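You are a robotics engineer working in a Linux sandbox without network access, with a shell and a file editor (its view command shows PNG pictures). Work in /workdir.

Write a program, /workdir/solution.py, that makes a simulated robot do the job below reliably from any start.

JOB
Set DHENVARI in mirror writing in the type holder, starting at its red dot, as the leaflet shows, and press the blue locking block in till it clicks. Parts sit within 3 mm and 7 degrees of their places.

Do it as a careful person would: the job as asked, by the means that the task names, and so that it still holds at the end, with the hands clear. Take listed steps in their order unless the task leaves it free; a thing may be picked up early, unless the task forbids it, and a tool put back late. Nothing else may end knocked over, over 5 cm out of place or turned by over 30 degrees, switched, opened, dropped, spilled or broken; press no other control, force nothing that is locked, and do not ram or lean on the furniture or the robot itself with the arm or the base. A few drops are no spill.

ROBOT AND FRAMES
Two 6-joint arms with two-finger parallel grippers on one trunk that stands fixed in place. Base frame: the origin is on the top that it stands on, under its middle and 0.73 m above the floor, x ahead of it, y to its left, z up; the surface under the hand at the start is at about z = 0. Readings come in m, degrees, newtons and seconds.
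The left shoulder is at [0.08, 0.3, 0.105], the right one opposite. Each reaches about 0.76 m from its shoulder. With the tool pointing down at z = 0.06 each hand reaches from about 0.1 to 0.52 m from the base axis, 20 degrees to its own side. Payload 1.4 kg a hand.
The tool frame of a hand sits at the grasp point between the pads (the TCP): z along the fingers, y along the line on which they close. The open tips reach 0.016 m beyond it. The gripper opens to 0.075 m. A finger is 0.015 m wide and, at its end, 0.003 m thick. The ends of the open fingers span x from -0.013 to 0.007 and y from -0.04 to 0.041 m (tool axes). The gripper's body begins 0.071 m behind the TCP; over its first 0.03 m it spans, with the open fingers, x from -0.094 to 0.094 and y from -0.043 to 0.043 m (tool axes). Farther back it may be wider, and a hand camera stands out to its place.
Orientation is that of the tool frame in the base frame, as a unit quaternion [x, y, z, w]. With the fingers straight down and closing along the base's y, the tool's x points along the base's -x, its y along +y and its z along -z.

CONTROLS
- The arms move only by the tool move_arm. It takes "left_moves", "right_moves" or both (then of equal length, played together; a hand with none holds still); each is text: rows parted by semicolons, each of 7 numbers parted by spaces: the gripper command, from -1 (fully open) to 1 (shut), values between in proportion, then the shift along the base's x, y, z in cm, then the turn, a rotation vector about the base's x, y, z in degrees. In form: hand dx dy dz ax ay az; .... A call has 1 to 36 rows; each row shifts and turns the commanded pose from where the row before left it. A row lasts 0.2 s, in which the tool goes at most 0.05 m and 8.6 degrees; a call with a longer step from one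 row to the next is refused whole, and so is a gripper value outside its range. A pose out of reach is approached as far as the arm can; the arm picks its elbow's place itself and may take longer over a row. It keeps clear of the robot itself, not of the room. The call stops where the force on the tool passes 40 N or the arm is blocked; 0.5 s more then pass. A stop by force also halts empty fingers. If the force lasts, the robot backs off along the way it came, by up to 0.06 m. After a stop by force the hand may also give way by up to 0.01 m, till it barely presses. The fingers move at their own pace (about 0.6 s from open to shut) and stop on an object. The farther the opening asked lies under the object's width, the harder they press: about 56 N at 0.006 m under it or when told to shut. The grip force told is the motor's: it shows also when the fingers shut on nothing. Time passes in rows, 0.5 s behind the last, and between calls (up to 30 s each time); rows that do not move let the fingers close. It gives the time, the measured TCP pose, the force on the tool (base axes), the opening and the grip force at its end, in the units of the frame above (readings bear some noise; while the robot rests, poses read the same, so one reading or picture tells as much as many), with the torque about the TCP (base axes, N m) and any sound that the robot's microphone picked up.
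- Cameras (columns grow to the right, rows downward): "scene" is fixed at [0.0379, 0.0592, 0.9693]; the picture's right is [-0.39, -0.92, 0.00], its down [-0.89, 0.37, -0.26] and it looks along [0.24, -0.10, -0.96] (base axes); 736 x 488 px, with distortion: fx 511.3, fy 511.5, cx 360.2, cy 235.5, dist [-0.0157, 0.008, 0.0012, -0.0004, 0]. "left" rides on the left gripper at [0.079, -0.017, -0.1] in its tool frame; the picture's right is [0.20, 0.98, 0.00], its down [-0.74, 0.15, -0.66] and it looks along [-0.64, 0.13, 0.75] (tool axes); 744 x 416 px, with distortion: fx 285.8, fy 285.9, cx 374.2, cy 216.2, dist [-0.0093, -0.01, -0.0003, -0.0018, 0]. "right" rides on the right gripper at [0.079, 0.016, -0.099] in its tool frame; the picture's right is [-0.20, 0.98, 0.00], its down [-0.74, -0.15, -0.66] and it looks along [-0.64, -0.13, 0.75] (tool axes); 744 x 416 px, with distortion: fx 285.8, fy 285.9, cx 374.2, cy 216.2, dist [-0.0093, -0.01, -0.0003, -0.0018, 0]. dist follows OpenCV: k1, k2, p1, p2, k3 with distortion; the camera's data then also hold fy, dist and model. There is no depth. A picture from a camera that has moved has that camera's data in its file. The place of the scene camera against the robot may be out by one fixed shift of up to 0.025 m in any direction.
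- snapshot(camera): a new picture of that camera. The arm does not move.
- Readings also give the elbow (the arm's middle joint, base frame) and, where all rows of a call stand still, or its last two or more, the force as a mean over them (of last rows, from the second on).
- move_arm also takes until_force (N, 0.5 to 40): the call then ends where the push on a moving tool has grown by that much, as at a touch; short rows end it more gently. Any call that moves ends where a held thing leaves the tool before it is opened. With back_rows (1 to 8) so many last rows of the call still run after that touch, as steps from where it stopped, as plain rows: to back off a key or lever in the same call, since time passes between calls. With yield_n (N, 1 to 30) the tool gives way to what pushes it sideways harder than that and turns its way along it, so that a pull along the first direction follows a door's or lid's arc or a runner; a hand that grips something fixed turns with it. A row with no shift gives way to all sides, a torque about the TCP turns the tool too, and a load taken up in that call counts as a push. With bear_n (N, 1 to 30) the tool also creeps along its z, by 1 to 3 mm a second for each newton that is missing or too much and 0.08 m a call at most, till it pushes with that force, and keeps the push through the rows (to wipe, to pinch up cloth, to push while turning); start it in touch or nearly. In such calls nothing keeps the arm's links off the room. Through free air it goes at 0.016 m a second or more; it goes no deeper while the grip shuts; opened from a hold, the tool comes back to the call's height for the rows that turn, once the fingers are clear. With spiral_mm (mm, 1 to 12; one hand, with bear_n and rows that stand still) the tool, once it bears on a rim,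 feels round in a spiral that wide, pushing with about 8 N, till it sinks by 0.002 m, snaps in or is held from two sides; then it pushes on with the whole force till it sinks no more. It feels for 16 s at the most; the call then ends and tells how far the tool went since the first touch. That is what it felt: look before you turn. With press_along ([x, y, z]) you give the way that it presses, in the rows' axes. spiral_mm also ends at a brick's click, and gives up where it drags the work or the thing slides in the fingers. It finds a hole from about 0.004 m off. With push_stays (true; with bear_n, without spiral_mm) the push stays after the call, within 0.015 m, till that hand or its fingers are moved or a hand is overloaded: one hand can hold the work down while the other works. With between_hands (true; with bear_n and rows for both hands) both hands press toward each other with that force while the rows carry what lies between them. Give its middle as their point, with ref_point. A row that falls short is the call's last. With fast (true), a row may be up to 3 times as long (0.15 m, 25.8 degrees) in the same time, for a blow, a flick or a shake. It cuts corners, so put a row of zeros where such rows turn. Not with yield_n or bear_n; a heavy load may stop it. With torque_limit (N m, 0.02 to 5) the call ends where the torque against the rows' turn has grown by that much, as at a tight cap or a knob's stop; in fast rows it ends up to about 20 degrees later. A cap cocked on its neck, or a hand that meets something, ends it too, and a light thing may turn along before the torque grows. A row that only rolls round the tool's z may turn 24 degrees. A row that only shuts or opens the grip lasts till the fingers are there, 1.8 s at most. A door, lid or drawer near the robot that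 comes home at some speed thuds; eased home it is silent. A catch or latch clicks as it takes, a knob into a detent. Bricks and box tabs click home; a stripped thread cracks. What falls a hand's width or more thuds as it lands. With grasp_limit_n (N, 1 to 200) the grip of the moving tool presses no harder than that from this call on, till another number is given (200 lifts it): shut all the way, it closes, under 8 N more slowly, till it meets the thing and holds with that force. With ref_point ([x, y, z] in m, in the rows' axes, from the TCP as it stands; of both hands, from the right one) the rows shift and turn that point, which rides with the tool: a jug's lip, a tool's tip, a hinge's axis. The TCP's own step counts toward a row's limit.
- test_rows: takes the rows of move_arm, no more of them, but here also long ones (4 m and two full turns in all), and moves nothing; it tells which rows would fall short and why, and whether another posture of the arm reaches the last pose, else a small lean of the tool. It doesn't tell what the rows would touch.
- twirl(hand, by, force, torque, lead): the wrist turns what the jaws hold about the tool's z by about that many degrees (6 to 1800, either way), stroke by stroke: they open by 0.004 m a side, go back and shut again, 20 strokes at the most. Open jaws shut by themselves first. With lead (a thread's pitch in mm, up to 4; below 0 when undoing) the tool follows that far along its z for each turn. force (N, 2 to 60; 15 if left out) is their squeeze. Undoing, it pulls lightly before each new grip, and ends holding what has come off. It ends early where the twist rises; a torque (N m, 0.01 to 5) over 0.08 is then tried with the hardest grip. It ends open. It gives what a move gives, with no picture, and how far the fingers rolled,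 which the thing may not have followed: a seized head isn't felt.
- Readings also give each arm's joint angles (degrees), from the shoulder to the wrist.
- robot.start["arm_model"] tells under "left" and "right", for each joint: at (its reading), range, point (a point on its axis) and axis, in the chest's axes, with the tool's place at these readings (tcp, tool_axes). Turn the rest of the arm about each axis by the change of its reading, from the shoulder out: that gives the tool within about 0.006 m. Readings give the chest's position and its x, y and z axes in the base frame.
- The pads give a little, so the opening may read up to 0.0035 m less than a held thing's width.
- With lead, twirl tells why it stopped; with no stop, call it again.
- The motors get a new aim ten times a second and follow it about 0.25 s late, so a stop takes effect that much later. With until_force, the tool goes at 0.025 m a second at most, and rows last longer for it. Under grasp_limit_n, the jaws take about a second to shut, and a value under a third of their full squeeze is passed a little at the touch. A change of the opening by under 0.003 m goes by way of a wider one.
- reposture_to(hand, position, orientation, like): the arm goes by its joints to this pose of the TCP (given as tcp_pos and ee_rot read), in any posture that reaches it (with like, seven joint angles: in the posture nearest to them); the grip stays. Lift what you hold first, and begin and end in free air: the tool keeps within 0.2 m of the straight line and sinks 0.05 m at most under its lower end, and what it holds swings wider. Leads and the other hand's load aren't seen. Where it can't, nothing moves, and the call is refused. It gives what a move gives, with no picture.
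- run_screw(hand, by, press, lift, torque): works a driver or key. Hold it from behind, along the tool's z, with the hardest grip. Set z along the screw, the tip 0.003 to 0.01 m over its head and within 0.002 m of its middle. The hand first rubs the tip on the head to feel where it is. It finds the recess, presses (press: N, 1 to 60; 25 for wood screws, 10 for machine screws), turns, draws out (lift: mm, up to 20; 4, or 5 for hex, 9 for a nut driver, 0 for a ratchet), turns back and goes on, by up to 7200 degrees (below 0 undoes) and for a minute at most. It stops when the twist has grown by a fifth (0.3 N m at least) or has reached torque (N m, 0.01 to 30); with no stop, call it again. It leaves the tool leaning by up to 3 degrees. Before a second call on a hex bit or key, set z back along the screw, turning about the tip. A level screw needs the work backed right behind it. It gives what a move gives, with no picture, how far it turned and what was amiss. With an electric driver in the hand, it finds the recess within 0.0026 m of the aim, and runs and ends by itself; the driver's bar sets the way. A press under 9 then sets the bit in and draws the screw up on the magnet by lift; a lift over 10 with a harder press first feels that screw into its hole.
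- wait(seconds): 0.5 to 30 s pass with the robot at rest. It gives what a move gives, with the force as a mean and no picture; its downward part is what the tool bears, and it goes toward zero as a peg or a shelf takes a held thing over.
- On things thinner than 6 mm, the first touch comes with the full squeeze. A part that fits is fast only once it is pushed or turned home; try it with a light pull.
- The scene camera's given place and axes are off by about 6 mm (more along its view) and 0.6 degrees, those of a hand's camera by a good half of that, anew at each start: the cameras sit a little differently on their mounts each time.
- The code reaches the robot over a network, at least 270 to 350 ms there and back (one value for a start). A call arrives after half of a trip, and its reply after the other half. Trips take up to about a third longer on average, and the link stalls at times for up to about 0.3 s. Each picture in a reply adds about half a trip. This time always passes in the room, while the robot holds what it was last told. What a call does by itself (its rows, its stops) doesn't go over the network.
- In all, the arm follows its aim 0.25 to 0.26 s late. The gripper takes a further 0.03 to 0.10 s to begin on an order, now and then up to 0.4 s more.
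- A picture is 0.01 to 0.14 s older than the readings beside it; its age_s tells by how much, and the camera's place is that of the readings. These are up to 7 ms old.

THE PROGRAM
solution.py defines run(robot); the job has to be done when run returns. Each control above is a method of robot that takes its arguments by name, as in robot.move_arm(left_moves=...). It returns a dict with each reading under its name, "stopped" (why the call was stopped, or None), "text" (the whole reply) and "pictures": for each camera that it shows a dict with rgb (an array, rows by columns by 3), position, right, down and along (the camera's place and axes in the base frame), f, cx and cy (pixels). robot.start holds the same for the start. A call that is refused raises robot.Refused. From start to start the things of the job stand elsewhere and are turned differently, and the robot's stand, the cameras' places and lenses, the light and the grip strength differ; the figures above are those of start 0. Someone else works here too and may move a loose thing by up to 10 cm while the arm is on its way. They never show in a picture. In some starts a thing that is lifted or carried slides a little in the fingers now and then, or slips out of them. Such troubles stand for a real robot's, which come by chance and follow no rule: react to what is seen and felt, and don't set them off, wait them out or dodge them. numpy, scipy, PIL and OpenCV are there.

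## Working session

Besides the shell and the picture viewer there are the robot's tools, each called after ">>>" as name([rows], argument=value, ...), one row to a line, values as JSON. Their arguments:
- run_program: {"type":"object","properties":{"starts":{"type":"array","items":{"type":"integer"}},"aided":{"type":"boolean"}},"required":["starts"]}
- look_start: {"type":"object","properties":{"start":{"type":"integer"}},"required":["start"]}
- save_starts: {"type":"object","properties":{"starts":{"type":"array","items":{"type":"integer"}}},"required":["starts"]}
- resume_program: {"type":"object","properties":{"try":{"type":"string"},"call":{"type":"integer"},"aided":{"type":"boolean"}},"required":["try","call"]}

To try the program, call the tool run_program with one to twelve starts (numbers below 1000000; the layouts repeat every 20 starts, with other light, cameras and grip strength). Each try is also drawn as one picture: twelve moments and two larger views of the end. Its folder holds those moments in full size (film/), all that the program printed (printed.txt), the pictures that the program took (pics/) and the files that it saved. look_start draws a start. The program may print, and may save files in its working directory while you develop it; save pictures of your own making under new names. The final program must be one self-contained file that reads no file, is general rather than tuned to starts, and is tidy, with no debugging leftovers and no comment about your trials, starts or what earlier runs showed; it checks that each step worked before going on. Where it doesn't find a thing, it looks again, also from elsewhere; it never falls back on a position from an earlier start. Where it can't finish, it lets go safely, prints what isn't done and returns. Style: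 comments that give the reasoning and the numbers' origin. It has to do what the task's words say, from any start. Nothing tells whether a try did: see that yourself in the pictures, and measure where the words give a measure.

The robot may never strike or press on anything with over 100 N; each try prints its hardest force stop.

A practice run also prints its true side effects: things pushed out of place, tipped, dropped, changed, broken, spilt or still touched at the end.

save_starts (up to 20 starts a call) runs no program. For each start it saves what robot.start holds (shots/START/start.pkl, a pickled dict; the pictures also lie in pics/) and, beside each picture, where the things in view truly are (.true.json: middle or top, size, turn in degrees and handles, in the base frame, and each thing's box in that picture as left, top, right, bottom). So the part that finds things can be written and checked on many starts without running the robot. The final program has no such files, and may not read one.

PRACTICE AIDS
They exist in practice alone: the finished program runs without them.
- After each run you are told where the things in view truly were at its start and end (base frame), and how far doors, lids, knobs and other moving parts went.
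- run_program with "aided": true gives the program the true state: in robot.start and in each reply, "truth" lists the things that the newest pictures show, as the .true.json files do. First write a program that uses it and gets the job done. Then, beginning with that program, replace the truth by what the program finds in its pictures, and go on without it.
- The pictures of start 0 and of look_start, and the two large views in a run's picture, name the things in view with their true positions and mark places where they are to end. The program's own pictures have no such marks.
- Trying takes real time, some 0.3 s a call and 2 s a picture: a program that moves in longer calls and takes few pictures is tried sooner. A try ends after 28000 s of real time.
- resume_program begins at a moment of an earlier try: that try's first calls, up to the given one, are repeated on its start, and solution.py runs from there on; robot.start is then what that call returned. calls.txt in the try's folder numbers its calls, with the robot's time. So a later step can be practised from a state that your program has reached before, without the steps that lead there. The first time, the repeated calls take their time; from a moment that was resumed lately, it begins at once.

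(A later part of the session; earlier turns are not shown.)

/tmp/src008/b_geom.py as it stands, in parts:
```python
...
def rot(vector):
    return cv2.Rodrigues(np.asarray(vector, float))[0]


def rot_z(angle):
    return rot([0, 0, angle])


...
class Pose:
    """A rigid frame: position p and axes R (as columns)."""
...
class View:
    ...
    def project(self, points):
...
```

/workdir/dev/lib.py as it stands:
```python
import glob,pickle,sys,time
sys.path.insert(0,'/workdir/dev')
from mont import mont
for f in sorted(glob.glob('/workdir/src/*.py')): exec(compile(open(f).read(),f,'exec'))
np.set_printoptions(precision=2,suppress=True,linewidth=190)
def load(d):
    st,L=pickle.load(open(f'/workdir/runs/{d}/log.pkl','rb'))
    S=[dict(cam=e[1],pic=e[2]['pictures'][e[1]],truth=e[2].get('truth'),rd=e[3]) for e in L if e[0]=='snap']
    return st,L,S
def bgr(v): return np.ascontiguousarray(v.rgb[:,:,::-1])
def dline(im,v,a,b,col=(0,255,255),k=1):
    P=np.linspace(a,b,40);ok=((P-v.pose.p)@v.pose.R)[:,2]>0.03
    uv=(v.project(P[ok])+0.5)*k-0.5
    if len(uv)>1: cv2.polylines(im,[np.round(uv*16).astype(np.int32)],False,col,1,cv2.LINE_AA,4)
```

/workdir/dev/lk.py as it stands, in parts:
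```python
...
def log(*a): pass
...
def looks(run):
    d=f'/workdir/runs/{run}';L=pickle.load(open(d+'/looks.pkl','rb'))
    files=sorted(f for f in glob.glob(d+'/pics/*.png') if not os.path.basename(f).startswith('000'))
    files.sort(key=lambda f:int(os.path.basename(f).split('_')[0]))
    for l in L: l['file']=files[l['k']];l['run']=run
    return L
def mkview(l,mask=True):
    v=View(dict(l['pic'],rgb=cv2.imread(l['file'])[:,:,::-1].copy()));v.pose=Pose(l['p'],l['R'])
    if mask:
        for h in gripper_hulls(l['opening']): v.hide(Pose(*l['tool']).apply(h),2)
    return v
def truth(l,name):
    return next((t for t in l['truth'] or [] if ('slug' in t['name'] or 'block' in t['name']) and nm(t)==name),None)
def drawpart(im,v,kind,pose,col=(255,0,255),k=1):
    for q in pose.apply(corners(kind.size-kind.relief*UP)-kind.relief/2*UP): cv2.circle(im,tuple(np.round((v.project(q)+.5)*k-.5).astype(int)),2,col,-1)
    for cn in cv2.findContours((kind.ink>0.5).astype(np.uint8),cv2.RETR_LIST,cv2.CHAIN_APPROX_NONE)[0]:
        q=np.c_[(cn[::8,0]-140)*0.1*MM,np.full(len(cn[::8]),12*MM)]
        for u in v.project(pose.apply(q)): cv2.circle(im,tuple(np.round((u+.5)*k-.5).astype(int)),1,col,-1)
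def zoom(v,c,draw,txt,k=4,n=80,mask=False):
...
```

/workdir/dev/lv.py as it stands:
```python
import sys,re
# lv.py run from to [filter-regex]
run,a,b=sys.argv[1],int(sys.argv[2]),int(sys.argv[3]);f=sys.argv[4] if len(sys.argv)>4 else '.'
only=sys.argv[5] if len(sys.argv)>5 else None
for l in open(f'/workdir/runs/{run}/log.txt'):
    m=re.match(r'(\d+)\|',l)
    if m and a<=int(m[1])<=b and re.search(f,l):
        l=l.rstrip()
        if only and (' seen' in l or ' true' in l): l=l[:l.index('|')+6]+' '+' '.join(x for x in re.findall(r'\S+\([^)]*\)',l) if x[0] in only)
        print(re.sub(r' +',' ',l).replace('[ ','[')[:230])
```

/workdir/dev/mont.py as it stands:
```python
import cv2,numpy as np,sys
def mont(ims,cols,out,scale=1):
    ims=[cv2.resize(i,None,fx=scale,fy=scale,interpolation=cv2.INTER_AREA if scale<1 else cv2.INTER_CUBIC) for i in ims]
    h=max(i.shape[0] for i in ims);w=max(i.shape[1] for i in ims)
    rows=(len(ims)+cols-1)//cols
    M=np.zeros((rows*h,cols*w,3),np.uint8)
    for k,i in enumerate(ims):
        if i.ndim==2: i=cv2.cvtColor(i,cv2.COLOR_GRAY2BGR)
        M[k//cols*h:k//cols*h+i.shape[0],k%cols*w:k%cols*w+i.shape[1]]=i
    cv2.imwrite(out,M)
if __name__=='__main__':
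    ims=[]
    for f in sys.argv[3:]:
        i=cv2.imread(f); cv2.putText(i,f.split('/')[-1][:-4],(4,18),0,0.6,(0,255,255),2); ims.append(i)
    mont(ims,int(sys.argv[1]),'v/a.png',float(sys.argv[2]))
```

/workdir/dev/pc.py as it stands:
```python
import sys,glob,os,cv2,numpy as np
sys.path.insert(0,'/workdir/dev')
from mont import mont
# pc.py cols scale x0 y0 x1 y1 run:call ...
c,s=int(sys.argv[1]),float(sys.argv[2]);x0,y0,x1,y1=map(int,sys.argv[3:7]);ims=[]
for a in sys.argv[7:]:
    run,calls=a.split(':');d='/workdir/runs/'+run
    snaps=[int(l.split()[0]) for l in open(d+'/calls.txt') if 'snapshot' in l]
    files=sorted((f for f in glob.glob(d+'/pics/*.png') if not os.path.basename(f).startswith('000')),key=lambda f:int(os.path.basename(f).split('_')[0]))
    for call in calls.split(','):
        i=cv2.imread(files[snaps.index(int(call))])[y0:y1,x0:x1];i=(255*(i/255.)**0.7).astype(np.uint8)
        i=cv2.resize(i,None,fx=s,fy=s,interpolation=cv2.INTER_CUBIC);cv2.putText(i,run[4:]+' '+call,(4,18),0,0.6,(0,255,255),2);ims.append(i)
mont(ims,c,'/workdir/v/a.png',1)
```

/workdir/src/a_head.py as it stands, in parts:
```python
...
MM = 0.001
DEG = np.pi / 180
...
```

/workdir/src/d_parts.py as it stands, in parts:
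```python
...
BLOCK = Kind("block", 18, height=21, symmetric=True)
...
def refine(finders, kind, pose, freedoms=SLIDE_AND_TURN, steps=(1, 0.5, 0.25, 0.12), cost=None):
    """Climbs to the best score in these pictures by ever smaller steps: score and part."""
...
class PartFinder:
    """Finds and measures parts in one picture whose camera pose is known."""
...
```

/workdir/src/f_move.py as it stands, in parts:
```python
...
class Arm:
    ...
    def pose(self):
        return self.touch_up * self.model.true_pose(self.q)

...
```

```bash
cd /workdir; export OMP_NUM_THREADS=1 OPENBLAS_NUM_THREADS=1; cat > dev/t20.py <<'E'
from lk import *
import re
# close-up scores at the true pose and at an empty place
def tpose(t,org):
    return Pose(np.array(t['centre'])-org,Rotation.from_quat(t['quat']).as_matrix()) if 'quat' in t else None
L=looks('009_start3');print({k:v for k,v in truth(L[40],'block').items()} if truth(L[40],'block') else [truth(l,'block') for l in L if truth(l,'block')][0])
for l in L:
    if l['call'] in (258,275,357,365,373):
        v=mkview(l);t=truth(l,'block');c=np.array(t['centre'])-l['org'];u=v.project(c).astype(int)
        f=PartFinder(v)
        R=rot_z(t['yaw']*DEG)@(rot([90*DEG,0,0]) if t['tilt']>45 else np.eye(3))
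        s,p=refine([f],BLOCK,Pose(c,R),steps=(2,1,.5,.25))
        print(l['call'],round(s,2),(p.pose.p-c)/MM,'rgb',v.rgb[u[1]-3:u[1]+3,u[0]-3:u[0]+3].reshape(-1,3).mean(0),v.rgb[u[1]-3:u[1]+3,u[0]-3:u[0]+3].reshape(-1,3).std(0),'above',v.rgb[u[1]-40:u[1]-34,u[0]-3:u[0]+3].reshape(-1,3).mean(0),f.blue[u[1],u[0]])
E
cd dev; python t20.py
```

```text
{'name': 'locking block', 'centre': [0.181, -0.091, 0.01], 'size': [0.018, 0.02, 0.021], 'yaw': -81.0, 'tilt': 90, 'foot_top_z': [0.0, 0.02]}
258 0.39 [ 2.5  -2.75  0.  ] rgb [ 1.06  3.06 11.44] [0.7  0.74 0.83] above [ 6.94 11.31 10.  ] 0.38325086
275 0.35 [-0.25  4.    0.  ] rgb [0.97 2.33 8.42] [0.8  0.67 1.19] above [3.83 5.19 4.61] 0.15309028
357 0.42 [0.   1.25 0.  ] rgb [ 4.42  8.44 25.78] [1.21 1.23 2.3 ] above [30.69 32.75 34.78] 1.0
365 0.42 [-1.    1.25  0.  ] rgb [ 2.72  6.17 23.19] [1.07 1.17 2.99] above [24.58 26.61 28.03] 1.0
373 0.63 [-0.75  0.5   0.  ] rgb [31.42 46.   92.44] [ 4.87  6.01 10.49] above [74.22 77.94 81.97] 1.0
```

```bash
cd /workdir; export OMP_NUM_THREADS=1 OPENBLAS_NUM_THREADS=1; cat > dev/t20.py <<'E'
from lk import *
ims=[]
L=looks('009_start3')
for l in L:
    if l['call'] in (258,275,357,373):
        v=mkview(l);t=truth(l,'block');c=np.array(t['centre'])-l['org']
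        f=PartFinder(v)
        R=rot_z(t['yaw']*DEG)@(rot([90*DEG,0,0]) if t['tilt']>45 else np.eye(3))
        ims.append(zoom(v,c,lambda im,w,k:drawpart(im,w,BLOCK,Pose(c,R),k=k),str(l['call']),k=4,n=90,mask=True))
        u=v.project(c).astype(int);b=(f.blue[u[1]-45:u[1]+45,u[0]-45:u[0]+45]*255).astype(np.uint8)
        ims.append(cv2.cvtColor(cv2.resize(b,None,fx=4,fy=4),cv2.COLOR_GRAY2BGR))
mont(ims,4,'/workdir/v/a.png',1)
E
cd dev; python t20.py
```

```text
(no output)
```

View /workdir/v/a.png

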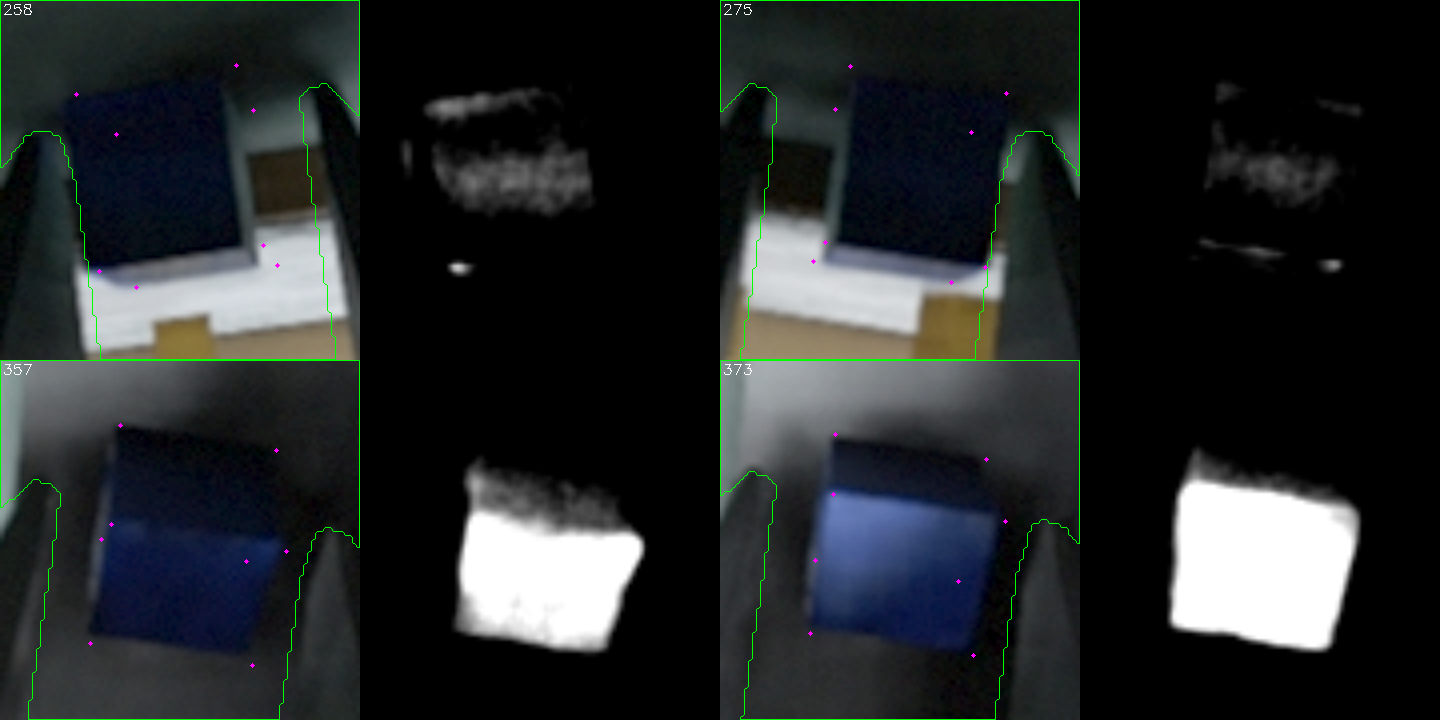

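```bash
cd /workdir; grep -H "SETBACK" runs/009_start{3,6,12,17,19,2}/log.txt | grep -v block | cut -c10-120; python dev/lv.py 009_start17 70 260 'PLAN|miss|true|seen|held|SETB|exam|read|grip|letter' 'H?' | grep -v -E "(true|seen) *$" | cut -c1-170 | head -70
```

```text
start3/log.txt:195| SETBACK R it does not show where it was
start6/log.txt:188| SETBACK E it does not show where it was
start12/log.txt:106| SETBACK H it lies otherwise than it looked
start12/log.txt:122| SETBACK H it lies otherwise than it looked
start12/log.txt:185| SETBACK N it does not show where it was
start17/log.txt:101| SETBACK H it has slipped out of the fingers
start17/log.txt:148| SETBACK H it does not show where it was
start17/log.txt:156| SETBACK H it does not show where it was
start2/log.txt:119| SETBACK D the left arm was stopped: stopped in row 9 (left hand): the held thing left the t
start2/log.txt:137| SETBACK D the left arm has no free way
start2/log.txt:241| SETBACK V the right arm was stopped: stopped in row 9 (right hand): the held thing left the
start2/log.txt:255| SETBACK V what was taken for a part does not show from other sides
71| grasp miss [-0.5 0.5 0.9]
72| gripped D 0.02 0.0201 [20.1]
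74| held D 0.75 0.64 [1. -0.7 0. ] 0.
74| true H(-127 114 8|-130 t90)
76| held D 0.82 0.22 [0. 0. 0.] 0.
76| true H(-127 114 8|-130 t90)
84| true H(-127 114 8|-130 t90)
86| seen ?(-126.1 114.8 7.0|14 [1. 0.2 0. ]|0.00 0.60) ?(-110.9 196.7 7.0|164 [-1. 0.3 0. ]|0.00 0.67)
86| true H(-127 114 8|-130 t90)
88| seen ?(-125.6 112.9 7.0|14 [1. 0.2 0. ]|0.00 0.58)
88| true H(-127 114 8|-130 t90)
90| seen ?(-121.8 114.3 7.0|14 [1. 0.2 0. ]|0.00 0.60) ?(-110.9 196.7 7.0|164 [-1. 0.3 0. ]|0.00 0.50)
90| true H(-127 114 8|-130 t90)
92| seen ?(-126.0 115.3 7.0|14 [1. 0.2 0. ]|0.00 0.80)
92| true H(-127 114 8|-130 t90)
92| examined ? [-126. 115.3 7. ] (array([14., 20., 24.]), array([-125.9, 114.6, 7. ]), array([-1., 0., 0.]), [0.58, 0.47, 0.26, 0.76])
92| letter H [-123.1 114.9 7.5] [-1. -0.3 -0. ] ['-0.58 0.00 0.29', '-0.21 0.00 0.29', '0.74 0.87 0.47', '0.10 0.00 0.31']
92| read H [-1. -0.3 -0. ] [1. 0. -0.]
92| PLAN H left 1 0. 0.034 0.02 1 (array([-65., 100., 12.]), 0, 0)
94| seen ?(-110.9 196.7 7.0|164 [-1. 0.3 0. ]|0.00 0.57) H(-125.3 114.8 7.5|-166 [-1. -0.2 -0. ]|0.76 0.69)
94| true H(-127 114 8|-130 t90)
97| seen ?(-110.8 197.3 7.0|164 [-1. 0.3 0. ]|0.00 0.61) H(-124.1 114.9 7.5|-166 [-1. -0.2 -0. ]|0.89 0.69)
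97| true H(-127 114 8|-130 t90)
97| grasp miss [-1.9 -0. 1.3]
99| seen ?(-111.8 197.3 7.0|163 [-1. 0.3 0. ]|0.00 0.65) H(-125.6 114.3 7.5|-166 [-1. -0.2 -0. ]|0.90 0.72)
99| true H(-127 114 8|-130 t90)
99| grasp miss [1. 0.2 -0.7]
100| gripped H 0.02 0.0202 [20.2]
101| SETBACK H it has slipped out of the fingers
104| seen ?(-111.8 197.3 7.0|163 [-1. 0.3 0. ]|0.00 0.63)
104| true H(-63 112 20|14 t90)
106| seen ?(-111.8 197.3 7.0|163 [-1. 0.3 0. ]|0.00 0.63)
106| true H(-63 112 20|14 t90)
108| seen ?(-111.8 197.3 7.0|163 [-1. 0.3 0. ]|0.00 0.67)
108| true H(-63 112 20|14 t90)
110| seen ?(-112.1 199.2 7.0|163 [-1. 0.3 0. ]|0.00 0.64)
110| true H(-63 112 20|14 t90)
110| examined ? [-112.1 199.2 7. ] (array([14., 20., 24.]), array([-111.9, 198. , 7. ]), array([-1., 0., 0.]), [0.61, 0.68, 0.66, 0.58])
110| letter E [-111.9 197.8 6.5] [-1. 0.2 0. ] ['0.41 0.60 0.60', '0.07 0.00 0.73', '-0.67 0.00 0.71', '-0.02 0.00 0.59']
110| read ? [-1. 0.3 0. ] [-1. 0. 0.]
110| PLAN ? left 1 14. 0.034 0.02 1 (array([-65., 100., 12.]), 0, 14)
112| seen ?(-111.9 197.5 7.0|174 [-1. 0.3 0. ]|0.00 0.80)
112| true H(-63 112 20|14 t90)
115| seen ?(-111.5 197.2 7.0|174 [-1. 0.3 0. ]|0.00 0.79)
115| true H(-63 112 20|14 t90)
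115| grasp miss [0.3 -0.2 0.3]
116| gripped ? 0.02 0.0201 [20.1]
118| held ? 0.00 0.66 [0. 0. 0.] 0.
118| true H(-63 112 20|14 t90)
122| true H(-64 113 20|-176 t90)
124| seen ?(-62.2 90.5 22.0|90 [1. 0. 0.]|0.00 0.69) ?(-63.0 113.0 19.0|4 [1. 0.1 0. ]|0.00 0.75)
124| true H(-64 113 20|-176 t90)
126| seen ?(-62.2 90.5 22.0|90 [1. 0. 0.]|0.00 0.57) ?(-64.0 113.0 19.0|4 [1. 0.1 0. ]|0.00 0.79)
126| true H(-64 113 20|-176 t90)
128| seen ?(-62.8 90.4 22.0|90 [1. 0. 0.]|0.00 0.57) ?(-63.0 111.8 19.0|4 [1. 0.1 0. ]|0.00 0.68)
128| true H(-64 113 20|-176 t90)
130| seen ?(-60.3 90.7 22.0|88 [1. -0. 0.]|0.00 0.64) ?(-61.3 113.2 19.0|4 [1. 0.1 0. ]|0.00 0.57)
130| true H(-64 113 20|-176 t90)
132| seen ?(-60.3 90.7 22.0|88 [1. -0. 0.]|0.00 0.36) ?(-61.3 113.2 19.0|4 [1. 0.1 0. ]|0.00 0.32)
132| true H(-64 113 20|-176 t90)
132| examined ? [-60.3 90.7 22. ] (array([14., 20., 24.]), array([-62.7, 90.7, 22. ]), array([0., 1., 0.]), [0.64, 0.57, 0.44, 0.61])
132| letter E [-62.8 90.7 22. ] [-1. 0. -0.] ['-0.68 0.00 0.62', '0.01 0.00 0.37', '0.77 0.81 0.65', '0.06 0.00 0.48']
132| read E [-1. 0. -0.] [0. -1. -0.]
134| seen ?(-61.3 113.2 19.0|4 [1. 0.1 0. ]|0.00 0.44)
134| true H(-64 113 20|-176 t90)
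136| seen ?(-63.4 111.5 19.0|4 [1. 0.1 0. ]|0.00 0.57)
136| true H(-64 113 20|-176 t90)
138| seen ?(-61.4 113.3 19.0|3 [1. 0.1 0. ]|0.00 0.59)
138| true H(-64 113 20|-176 t90)
140| seen ?(-61.4 113.3 19.0|3 [1. 0.1 0. ]|0.00 0.36)
```

```bash
cd /workdir; python dev/lv.py 009_start17 140 215 'PLAN|miss|true|seen|SETB|exam|read|grip|letter' 'H?' | grep -v -E "(true|seen) *$" | cut -c1-150 | awk '!/true/ || $0 !~ last {print} /true/ {last=$3 " " $4 " " $5; gsub(/[(|)]/,".",last)}' | head -40; echo; python dev/lv.py 009_start12 80 135 'PLAN|miss|true|seen|SETB|exam|read|grip|letter' 'H?' | grep -v -E "(true|seen) *$" | cut -c1-150 | head -50;  python dev/lv.py 009_start12 176 190 'PLAN|true|seen|SETB' 'N'; python dev/lv.py 009_start6 180 192 'PLAN|true|seen|SETB' 'E';python dev/lv.py 009_start3 186 198 'PLAN|true|seen|SETB' 'R'
```

```text
140| seen ?(-61.4 113.3 19.0|3 [1. 0.1 0. ]|0.00 0.36)
140| examined ? [-61.4 113.3 19. ] (array([14., 20., 24.]), array([-63.1, 113. , 19. ]), array([-1., 0., 0.]), [0.73, 0.46, 0.44, 0.52])
140| letter H [-63.9 112.8 19.5] [-1. -0.1 -0. ] ['-0.68 0.00 0.75', '-0.05 0.00 0.51', '0.77 0.76 0.56', '-0.08 0.00 0.53']
140| read ? [1. 0.1 0. ] [-1. 0. 0.]
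140| PLAN ? left 2 0. 0.038 0.024 1 (array([-125., 100., 0.]), 0, 0)
142| seen ?(-63.0 112.3 19.0|3 [1. 0.1 0. ]|0.00 0.56)
148| seen ?(-63.0 112.9 19.0|4 [1. 0.1 0. ]|0.00 0.71)
148| SETBACK H it does not show where it was
148| PLAN ? left 2 -14. 0.038 0.024 1 (array([-65., 0., 12.]), 30, -14)
150| seen ?(-62.9 111.9 19.0|-9 [1. 0. 0.]|0.00 0.48)
156| seen ?(-63.0 112.8 19.0|-8 [1. 0.1 0. ]|0.00 0.71)
156| SETBACK H it does not show where it was
156| PLAN ? right 2 -14. 0.038 0.024 1 (array([-65., 0., 12.]), 330, -14)
159| seen ?(-63.5 113.5 19.0|-13 [1. 0.1 0. ]|0.00 0.72) ?(-60.4 60.9 22.0|89 [1. -0. 0.]|0.00 0.67)
162| seen ?(-63.8 113.4 19.0|-12 [1. 0.1 0. ]|0.00 0.59) ?(-60.5 61.0 22.0|91 [1. 0. 0.]|0.00 0.60)
162| grasp miss [3.4 -1. 0.4]
164| seen ?(-63.9 113.0 19.0|-12 [1. 0.1 0. ]|0.00 0.62) ?(-60.4 60.6 22.0|91 [1. 0. 0.]|0.00 0.61)
164| grasp miss [1.6 -0.7 -0.9]
165| gripped ? 0.024 0.0239 [23.9]
167| seen ?(-60.4 60.6 22.0|91 [1. 0. 0.]|0.00 0.49)
167| true H(-70 3 71|10 t91)
171| seen ?(-60.4 60.6 22.0|91 [1. 0. 0.]|0.00 0.51) ?(-66.7 -1.5 19.0|-179 [-0.5 -0.9 -0. ]|0.00 0.75)
171| true H(-67 0 20|-173 t90)
173| seen ?(-60.4 60.6 22.0|91 [1. 0. 0.]|0.00 0.44) ?(-69.8 -1.3 19.0|-179 [-0.5 -0.9 -0. ]|0.00 0.72)
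176| seen ?(-60.4 60.6 22.0|91 [1. 0. 0.]|0.00 0.63) ?(-69.8 -1.3 19.0|-179 [-0.5 -0.9 -0. ]|0.00 0.39)
178| seen ?(-60.4 60.6 22.0|91 [1. 0. 0.]|0.00 0.46) ?(-66.3 -1.1 19.0|-179 [-0.5 -0.9 -0. ]|0.00 0.78)
180| seen ?(-60.4 60.6 22.0|91 [1. 0. 0.]|0.00 0.70) ?(-67.7 -0.0 19.0|-179 [-0.5 -0.9 -0. ]|0.00 0.78)
180| examined ? [-60.4 60.6 22. ] (array([14., 20., 24.]), array([-60.5, 61. , 22. ]), array([0., 1., 0.]), [0.45, 0.6, 0.52, 0.72])
180| letter E [-60.4 60.6 22. ] [-1. 0. -0.] ['-0.56 0.00 0.39', '0.03 0.00 0.38', '0.76 0.81 0.69', '0.06 0.00 0.58']
180| read E [-1. 0. -0.] [0. -1. -0.]
182| seen ?(-67.7 -0.0 19.0|-179 [-0.5 -0.9 -0. ]|0.00 0.74)
184| seen ?(-67.7 -0.0 19.0|-179 [-0.5 -0.9 -0. ]|0.00 0.49)
186| seen ?(-69.0 -1.9 19.0|-179 [-0.5 -0.9 -0. ]|0.00 0.58)
188| seen ?(-65.8 -1.3 19.0|-179 [-0.5 -0.9 -0. ]|0.00 0.67)
188| examined ? [-65.8 -1.3 19. ] (array([14., 20., 24.]), array([-66.8, 0.6, 19. ]), array([-1., 0., 0.]), [0.78, 0.52, 0.45, 0.42])
188| letter H [-67.5 -0.5 19.5] [0.5 0.9 0. ] ['-0.68 0.00 0.63', '-0.08 0.00 0.59', '0.77 0.52 0.50', '0.02 0.00 0.30']
188| read ? [-0.5 -0.9 -0. ] [-1. 0. -0.]
188| PLAN ? right 1 -41. 0.034 0.02 1 (array([-65., -150., 12.]), 150, 42)
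191| seen ?(-66.9 -0.3 19.0|58 [-0.5 -0.9 0. ]|0.00 0.78)
194| seen ?(-65.8 0.2 19.0|55 [-0.5 -0.8 0. ]|0.00 0.66)

83| grasp miss [-1.9 0.4 -2.1]
85| grasp miss [-0.6 -0.6 3. ]
87| grasp miss [0.5 -1.2 0.9]
88| gripped D 0.02 0.02 [20.]
100| PLAN H left 1 -27. 0.032 0.025 1 (array([70., 250., 12.]), 0, -27)
102| seen H(148.8 257.2 24.0|-42 up|0.97 0.60)
102| true H(149 259 24|137 t0)
105| seen H(148.8 256.6 24.0|-42 up|0.94 0.57)
105| true H(149 259 24|137 t0)
105| grasp miss [0.1 -1.2 -1.2]
106| gripped H 0.02 0.0245 [24.5]
106| SETBACK H it lies otherwise than it looked
110| seen H(150.5 261.4 22.0|-43 [0.7 0.7 0. ]|0.00 0.56)
110| true H(149 260 24|137 t0)
112| seen H(151.1 260.1 22.0|-42 [0.7 0.7 0. ]|0.00 0.49)
112| true H(149 260 24|137 t0)
114| seen H(151.0 261.7 22.0|-42 [0.7 0.7 0. ]|0.00 0.64)
114| true H(149 260 24|137 t0)
116| seen H(149.7 262.4 22.0|-42 [0.7 0.7 0. ]|0.00 0.52)
116| true H(149 260 24|137 t0)
116| examined H [149.7 262.4 22. ] (array([14., 20., 24.]), array([149. , 259.9, 24. ]), array([0., 0., 1.]), [0.58, 0.65, 0.6, 0.59])
116| letter H [149.2 259.7 24. ] [0. 0. 1.] ['1.00 0.99 0.64', '0.72 0.97 0.70', '0.64 0.94 0.66', '0.81 0.94 0.58']
116| read H [0. 0. 1.] [0. 0. 1.]
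116| PLAN H left 0 -27. 0.0313 0.0243 1 (array([70., 250., 12.]), 0, -27)
118| seen H(148.8 258.4 24.0|137 up|0.98 0.62)
118| true H(149 260 24|137 t0)
121| seen H(148.8 258.2 24.0|137 up|0.95 0.55)
121| true H(149 260 24|137 t0)
121| grasp miss [1.8 -1. -0.6]
122| gripped H 0.015 0.024 [24.]
122| SETBACK H it lies otherwise than it looked
126| true H(149 262 24|136 t0)
128| true H(149 262 24|136 t0)
130| true H(149 262 24|136 t0)
132| true H(149 262 24|136 t0)
132| examined H [148.8 258.2 19.5] (array([14., 20., 24.]), array([149.2, 261.2, 24. ]), array([0., 0., 1.]), [0.62, 0.57, 0.55, 0.65])
132| letter H [149. 261.3 24. ] [0. 0. 1.] ['0.64 0.95 0.63', '0.61 0.94 0.67', '0.79 0.95 0.58', '1.00 0.98 0.66']
132| read H [0. 0. 1.] [0. 0. 1.]
132| PLAN H left 0 -27. 0.0313 0.0243 1 (array([70., 250., 12.]), 0, -27)
134| seen H(148.8 260.2 24.0|-43 up|0.97 0.61)
134| true H(149 262 24|136 t0)
183| seen N(-66.1 19.1 24.0|24 up|0.98 0.60)
183| true N(-66 19 24|-155 t0)
183| PLAN N left 1 0. 0.034 0.02 1 None
185| seen N(-61.8 -50.0 24.0|24 up|0.99 0.68)
185| true N(-62 -50 24|-155 t0)
185| SETBACK N it does not show where it was
185| PLAN N left 1 14. 0.034 0.02 -1 None
187| seen N(-61.8 -50.7 24.0|24 up|0.99 0.65)
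187| true N(-62 -50 24|-155 t0)
190| seen N(-61.8 -50.5 24.0|24 up|0.98 0.64)
190| true N(-62 -50 24|-155 t0)
180| seen 
180| true 
180| PLAN E left 1 0. 0.034 0.02 -1 None
182| seen E(79.2 312.8 24.0|-89 up|0.95 0.76)
182| true E(79 313 24|-88 t0)
185| seen 
185| true E(79 313 24|-88 t0)
188| seen E(79.1 312.6 24.0|-89 up|0.98 0.71)
188| true E(79 313 24|-88 t0)
188| SETBACK E it does not show where it was
188| PLAN E left 1 -14. 0.034 0.02 1 None
190| seen E(79.3 313.1 24.0|-88 up|0.96 0.67)
190| true E(79 313 24|-88 t0)
190| seen 
190| true 
190| PLAN R right 0 0. 0.028 0.014 1 (array([-65., -50., 12.]), 120, 0)
193| seen 
193| true R(28 -298 24|74 t0)
195| seen R(28.8 -297.4 24.0|74 up|0.97 0.62)
195| true R(28 -298 24|74 t0)
195| SETBACK R it does not show where it was
195| PLAN R right 1 0. 0.034 0.02 1 (array([-65., -50., 12.]), 0, 0)
197| seen R(28.5 -297.4 24.0|73 up|0.97 0.77)
197| true R(28 -298 24|74 t0)
```

```bash
cd /workdir; python dev/lv.py 009_start6 180 188 'locate|play' ; python dev/lv.py 009_start3 190 197 'locate|play';  python dev/lv.py 009_start2 112 160 'PLAN|miss|true|seen|SETB|exam|read|grip|letter' 'D?' | grep -v -E "(true|seen) *$" | cut -c1-150 | head -40; python dev/lv.py 009_start19 0 300 'exam|SETB'; python dev/lv.py 009_start2 240 280 'PLAN|true|seen|SETB|exam|read|letter' 'V?' | grep -v -E "(true|seen) *$" | cut -c1-150 | head -30; python dev/pc.py 2 1 0 0 744 416 009_start6:185 009_start3:193
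```

```text
180| locate left 0.79 [-0. 0.4 -0.2 0.1 -0. 0.3]
181| play left 15 t 466.2 tcp [79.1 313. 79.9] off [-0.1 -3.3 -2.1 -0.1 0.2 0.2] F [4.2, -0.4, 1.8] op 0.0441
182| locate left 0.77 [-0.2 -0.9 -0.7 -0.1 -0. -0.1]
183| play left 11 t 470.3 tcp [79.3 315. 60. ] off [0.2 -1.2 -0.9 0.1 0.1 -0. ] F [-1.6, 0.9, -1.0] op 0.0339
184| play left 12 t 473.6 tcp [80.2 315.9 42.1] off [1.1 -0.4 1.1 0.1 -0.2 -0. ] F [0.4, 0.0, -0.5] op 0.0339
185| locate left 0.78 [-0.4 -0.3 -0.6 0. -0. -0.1]
186| play left 4 t 476. tcp [80.1 316.9 77.2] off [1.2 -0. -4.8 0.2 0.7 -0. ] F [-1.0, -0.7, -2.1] op 0.0339
187| play left 10 t 478.9 tcp [98.1 326.6 84.3] off [0.5 -2.3 2.3 0.2 -0.5 -0.7] F [-6.8, -0.9, -2.2] op 0.0751
188| locate left 0.78 [-0.2 -0.6 0.6 -0. 0.1 -0.3]
190| locate left 0.76 [-0.2 -0.5 -0.5 -0. -0.2 0.2]
191| play left 11 t 428.9 tcp [-37.9 363.6 115.9] off [-1.4 -0.6 -2.7 -0. 0.4 -0.7] F [0.5, -0.4, -2.2] op 0.0341
192| play right 9 t 431.6 tcp [4.1 -310.3 82.6] off [0.6 -2.4 0.6 0.1 0.3 -0.2] F [3.2, 0.5, 2.0] op 0.0381
193| locate right 0.82 [-0.5 0.2 0.3 0. -0. -0.1]
194| play right 3 t 434.3 tcp [18.5 -324.3 81.3] off [-3.8 1. -0.7 0.1 0.2 -0.2] F [-6.7, -0.4, -0.8] op 0.075
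195| locate right 0.82 [-0. 1.3 0.1 0.1 0. 0.2]
196| play right 7 t 438.8 tcp [25.7 -301.8 81.5] off [-2.2 -1.5 -0.5 -0. 0.1 -0.4] F [-3.4, -2.5, -2.1] op 0.0441
197| locate right 0.83 [-0.1 -0.3 0. 0.1 0.1 -0.2]
112| seen D(-64.0 47.8 19.5|-168 [-0.9 -0.5 0. ]|0.00 0.74)
112| true D(-63 48 19|180 t90)
115| seen D(-63.7 48.4 19.5|-168 [-0.9 -0.5 0. ]|0.00 0.75)
115| true D(-63 48 19|180 t90)
115| grasp miss [1.4 1.8 -0.1]
117| seen D(-63.7 48.3 19.5|-169 [-0.9 -0.5 0. ]|0.00 0.78)
117| true D(-63 48 19|180 t90)
117| grasp miss [0.7 0.9 -0. ]
118| gripped D 0.02 0.0201 [20.1]
119| SETBACK D the left arm was stopped: stopped in row 9 (left hand): the held thing left the tool; the commanded pose is now the measured one
123| seen ?(-56.9 41.9 19.0|28 [0.9 0.5 0. ]|0.00 0.81)
123| true D(-59 42 19|130 t90)
125| seen ?(-58.6 42.5 19.0|29 [0.9 0.5 0. ]|0.00 0.64)
125| true D(-59 42 19|130 t90)
127| seen ?(-57.2 41.7 19.0|29 [0.9 0.5 0. ]|0.00 0.79)
127| true D(-59 42 19|130 t90)
129| seen ?(-56.4 42.8 19.0|27 [0.9 0.5 0. ]|0.00 0.69)
129| true D(-59 42 19|130 t90)
131| seen ?(-56.4 42.8 19.0|27 [0.9 0.5 0. ]|0.00 0.46)
131| true D(-59 42 19|130 t90)
131| examined ? [-56.4 42.8 19. ] (array([14., 20., 24.]), array([-57.6, 42.4, 19. ]), array([-1., 0., 0.]), [0.52, 0.69, 0.58, 0.69])
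131| letter D [-58.4 41.9 19.5] [-0.9 -0.5 -0. ] ['-0.57 0.00 0.56', '0.02 0.00 0.74', '0.76 0.83 0.64', '0.04 0.00 0.69']
131| read D [-0.9 -0.5 -0. ] [1. 0. -0.]
131| PLAN D left 1 -41. 0.034 0.02 1 (array([-65., 0., 12.]), 180, 42)
133| seen D(-57.7 42.0 19.5|33 [-0.9 -0.5 0. ]|0.95 0.70)
133| true D(-59 42 19|130 t90)
136| seen D(-57.3 42.2 19.5|33 [-0.9 -0.5 0. ]|0.95 0.47)
136| true D(-59 42 19|179 t90)
136| grasp miss [-0.4 1.8 -0.1]
137| gripped D 0.02 0.0202 [20.2]
137| SETBACK D the left arm has no free way
139| true D(-69 49 76|116 t90)
143| seen D(-63.5 49.0 19.5|8 [-1. 0. 0.]|0.95 0.72)
143| true D(-65 49 19|-178 t90)
143| PLAN D right 1 41. 0.034 0.02 1 (array([-65., 50., 12.]), 30, -42)
146| seen D(-65.8 49.4 19.5|180 [-1. 0. 0.]|0.00 0.73)
146| true D(-65 49 19|-178 t90)
149| seen D(-65.5 49.0 19.5|180 [-1. 0. 0.]|0.00 0.69)
149| true D(-65 49 19|-178 t90)
149| grasp miss [2.6 1.2 -0.4]
247| examined block [35.9 -328.7 22.5] (array([18., 20., 21.]), array([35.3, -327.7, 22.5]), array([0., 0., 1.]), [0.78, 0.0, 0.0, 0.0])
247| SETBACK block what was taken for a part does not show from other sides
259| examined block [106.6 -285.1 22.5] (array([18., 20., 21.]), array([106.4, -285.2, 22.5]), array([0., 0., 1.]), [0.81, 0.77, 0.77, 0.45])
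241| SETBACK V the right arm was stopped: stopped in row 9 (right hand): the held thing left the tool; the commanded pose is now the measured one
245| true V(99 -314 19|46 t90)
247| seen ?(98.9 -312.8 19.0|127 [-0.6 0.8 0. ]|0.00 0.80)
247| true V(99 -314 19|46 t90)
249| true V(145 -276 19|-174 t90)
251| true V(145 -276 19|-174 t90)
253| true V(145 -276 19|-174 t90)
255| true V(145 -276 19|-174 t90)
255| examined ? [98.9 -312.8 19. ] (array([14., 20., 24.]), array([115.4, -294.5, 24. ]), array([0., 0., 1.]), [0.0, 0.24, 0.0, 0.0])
255| SETBACK V what was taken for a part does not show from other sides
257| seen ?(144.4 -274.6 19.0|129 [-0.6 0.8 0. ]|0.00 0.70)
257| true V(145 -276 19|-174 t90)
259| seen ?(144.4 -274.5 19.0|128 [-0.6 0.8 0. ]|0.00 0.65)
259| true V(145 -276 19|-174 t90)
261| seen ?(144.3 -274.5 19.0|128 [-0.6 0.8 0. ]|0.00 0.63)
261| true V(145 -276 19|-174 t90)
263| seen ?(144.4 -274.1 19.0|127 [-0.6 0.8 0. ]|0.00 0.69)
263| true V(145 -276 19|-174 t90)
265| seen ?(144.4 -275.6 19.0|127 [-0.6 0.8 0. ]|0.00 0.82)
265| true V(145 -276 19|-174 t90)
265| examined ? [144.4 -275.6 19. ] (array([14., 20., 24.]), array([144.4, -274.7, 19. ]), array([-1., 0., 0.]), [0.65, 0.62, 0.65, 0.7])
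265| letter N [144.8 -274.5 19.5] [-0.6 0.8 0. ] ['0.76 0.12 0.61', '-0.11 0.00 0.58', '-0.08 0.00 0.66', '0.48 0.26 0.67']
265| read ? [0.6 -0.8 -0. ] [-1. 0. -0.]
265| PLAN ? right 2 -27. 0.0364 0.0294 1 (array([70., -250., 12.]), 0, -27)
267| seen ?(145.3 -275.5 19.0|51 [0.6 -0.8 -0. ]|0.00 0.66)
267| true V(145 -276 19|-174 t90)
270| seen ?(146.0 -274.5 19.0|51 [0.6 -0.8 -0. ]|0.00 0.55)
270| true V(145 -276 19|-177 t90)
272| seen ?(146.4 -276.0 19.0|51 [0.6 -0.8 -0. ]|0.00 0.56)
272| true V(145 -276 19|-176 t90)
```

View /workdir/v/a.png

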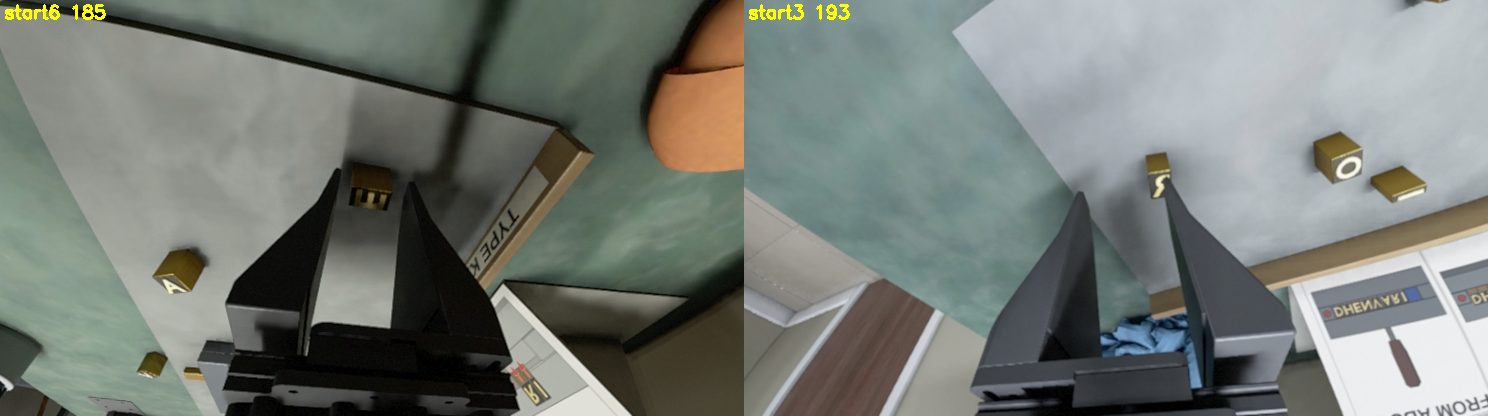

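```bash
cd /workdir; export OMP_NUM_THREADS=1 OPENBLAS_NUM_THREADS=1; grep -H "| letter" runs/009_start*/log.txt | sed 's/runs.009_//; s/.log.txt//; s/  */ /g' | cut -c1-170; cat > dev/t21.py <<'E'
from lk import *
import re
ims=[]
for f in sorted(glob.glob('/workdir/runs/009_start*/log.txt')):
    run=f.split('/')[-2];L=None
    for line in open(f):
        if '| letter' not in line: continue
        L=L or looks(run);call=int(line.split('|')[0])
        n=[float(x) for x in re.findall(r'-?\d+\.\d*',line.split('letter')[1])]
        p=np.array(n[:3])*MM;fac=n[6::3];ls=[l for l in L if l['call']<=call][-len(fac):]
        if abs(n[5])>0.5: continue
        l=ls[int(np.argmax(fac))];v=mkview(l)
        ims.append(zoom(v,p,None,'%s %d %s %.2f %.2f'%(run[9:],l['call'],line.split()[2],max(fac),max(n[7::3])),k=3,n=64))
mont(ims,6,'/workdir/v/a.png',1)
E
cd dev; python t21.py
```

```text
start0:104| letter S [-108.1 58.7 12. ] [-0. -0. 1.] ['0.63 0.48 0.59', '0.63 0.12 0.33', '0.71 0.34 0.50', '0.68 0.20 0.26']
start0:124| letter E [-63.5 0.3 22. ] [-1. -0. -0.] ['0.59 0.78 0.83', '0.10 0.00 0.64', '-0.70 0.00 0.43', '-0.06 0.00 0.43']
start10:219| letter N [-116.5 -206.6 7.5] [-1. -0.2 -0. ] ['-0.71 0.00 0.64', '-0.03 0.00 0.57', '0.46 0.63 0.67', '-0.12 0.00 0.49']
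start10:239| letter R [-62.1 -49.8 19. ] [-0.5 -0.9 -0. ] ['0.78 0.82 0.60', '-0.01 0.00 0.45', '-0.55 0.00 0.53', '0.01 0.00 0.61']
start12:116| letter H [149.2 259.7 24. ] [0. 0. 1.] ['1.00 0.99 0.64', '0.72 0.97 0.70', '0.64 0.94 0.66', '0.81 0.94 0.58']
start12:132| letter H [149. 261.3 24. ] [0. 0. 1.] ['0.64 0.95 0.63', '0.61 0.94 0.67', '0.79 0.95 0.58', '1.00 0.98 0.66']
start16:101| letter E [-128.4 -83.9 6.5] [-1. 0.2 -0. ] ['-0.69 0.00 0.67', '-0.08 0.00 0.43', '0.37 0.71 0.72', '-0.05 0.00 0.63']
start16:121| letter E [-64.5 -1.4 18.5] [-1. -0. -0.] ['0.78 0.85 0.68', '0.11 0.00 0.70', '-0.68 0.00 0.56', '-0.00 0.00 0.58']
start16:131| letter N [80.8 30.1 24. ] [0. 0. 1.] ['0.65 0.36 0.47', '0.63 0.49 0.34', '0.63 0.04 0.37', '0.84 0.48 0.32']
start16:151| letter N [-67. 46.3 24. ] [0. 0. 1.] ['0.62 0.38 0.41', '0.63 0.49 0.20', '0.71 0.32 0.23', '0.71 0.43 0.45']
start16:176| letter H [-65.5 -98.9 22. ] [-0.5 0.9 -0. ] ['0.65 0.79 0.78', '0.01 0.00 0.74', '-0.74 0.00 0.78', '0.10 0.00 0.66']
start17:92| letter H [-123.1 114.9 7.5] [-1. -0.3 -0. ] ['-0.58 0.00 0.29', '-0.21 0.00 0.29', '0.74 0.87 0.47', '0.10 0.00 0.31']
start17:110| letter E [-111.9 197.8 6.5] [-1. 0.2 0. ] ['0.41 0.60 0.60', '0.07 0.00 0.73', '-0.67 0.00 0.71', '-0.02 0.00 0.59']
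start17:132| letter E [-62.8 90.7 22. ] [-1. 0. -0.] ['-0.68 0.00 0.62', '0.01 0.00 0.37', '0.77 0.81 0.65', '0.06 0.00 0.48']
start17:140| letter H [-63.9 112.8 19.5] [-1. -0.1 -0. ] ['-0.68 0.00 0.75', '-0.05 0.00 0.51', '0.77 0.76 0.56', '-0.08 0.00 0.53']
start17:180| letter E [-60.4 60.6 22. ] [-1. 0. -0.] ['-0.56 0.00 0.39', '0.03 0.00 0.38', '0.76 0.81 0.69', '0.06 0.00 0.58']
start17:188| letter H [-67.5 -0.5 19.5] [0.5 0.9 0. ] ['-0.68 0.00 0.63', '-0.08 0.00 0.59', '0.77 0.52 0.50', '0.02 0.00 0.30']
start17:209| letter R [ -66.3 -148.9 24. ] [0. 0. 1.] ['0.81 -0.10 0.43', '0.72 0.14 0.51', '0.64 0.10 0.53', '0.63 -0.07 0.77']
start17:229| letter H [ -65.7 -150.1 22. ] [ 0.9 -0.5 0. ] ['0.59 0.84 0.74', '-0.07 0.00 0.81', '-0.77 0.00 0.76', '-0.05 0.00 0.76']
start2:70| letter N [-114.8 235.2 7.5] [ 1. -0.2 -0. ] ['-0.61 0.00 0.39', '0.31 0.28 0.72', '0.69 0.28 0.77', '-0.05 0.00 0.72']
start2:90| letter N [-62.9 249.5 19.5] [-0. 1. 0.] ['0.58 0.40 0.73', '0.28 0.00 0.77', '-0.77 0.00 0.76', '-0.08 0.00 0.79']
start2:110| letter D [-63.2 48.3 19.5] [-0.9 -0.5 -0. ] ['0.77 0.82 0.64', '0.07 0.00 0.73', '-0.58 0.00 0.69', '0.02 0.00 0.74']
start2:131| letter D [-58.4 41.9 19.5] [-0.9 -0.5 -0. ] ['-0.57 0.00 0.56', '0.02 0.00 0.74', '0.76 0.83 0.64', '0.04 0.00 0.69']
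start2:265| letter N [ 144.8 -274.5 19.5] [-0.6 0.8 0. ] ['0.76 0.12 0.61', '-0.11 0.00 0.58', '-0.08 0.00 0.66', '0.48 0.26 0.67']
start2:287| letter V [ 72.5 -250.8 19. ] [ 0. -1. -0.] ['0.78 0.95 0.69', '-0.16 0.00 0.75', '-0.68 0.00 0.73', '-0.02 0.00 0.78']
start6:105| letter I [-123.7 -64.4 4. ] [-1. 0.3 0. ] ['0.35 0.60 0.67', '-0.03 0.00 0.62', '-0.59 0.00 0.52', '0.12 0.00 0.69']
start6:114| letter R [-117.5 97.1 12. ] [-0. 0. 1.] ['0.63 0.11 0.45', '0.62 0.37 0.17', '0.62 0.25 0.53', '0.72 0.62 0.24']
start6:134| letter I [-64.1 -1.3 16. ] [-1. 0. -0.] ['0.78 0.76 0.69', '0.09 0.00 0.71', '-0.60 0.00 0.57', '0.01 0.00 0.59']
start6:154| letter I [-63.2 -1.5 16. ] [-1. 0. -0.] ['0.80 0.66 0.67', '-0.06 0.00 0.66', '-0.58 0.00 0.47', '0.02 0.00 0.48']
start6:162| letter H [-65.7 97.8 24. ] [0. 0. 1.] ['0.72 0.97 0.73', '0.74 0.94 0.65', '0.64 0.95 0.70', '0.64 0.89 0.66']
start6:324| letter I [-64. -2.2 16. ] [0.9 0.5 0. ] ['-0.61 0.00 0.77', '-0.10 0.00 0.78', '0.78 0.48 0.43', '0.01 0.00 0.69']
start6:345| letter V [-64.5 -0.2 24. ] [0. 0. 1.] ['0.64 0.02 0.49', '0.83 0.06 0.26', '0.60 0.25 0.40', '0.64 0.23 0.34']
start6:365| letter I [ 68.3 -300.9 22. ] [ 0. 1. -0.] ['0.77 0.85 0.62', '-0.03 0.00 0.70', '-0.78 0.00 0.68', '0.09 0.00 0.73']
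```

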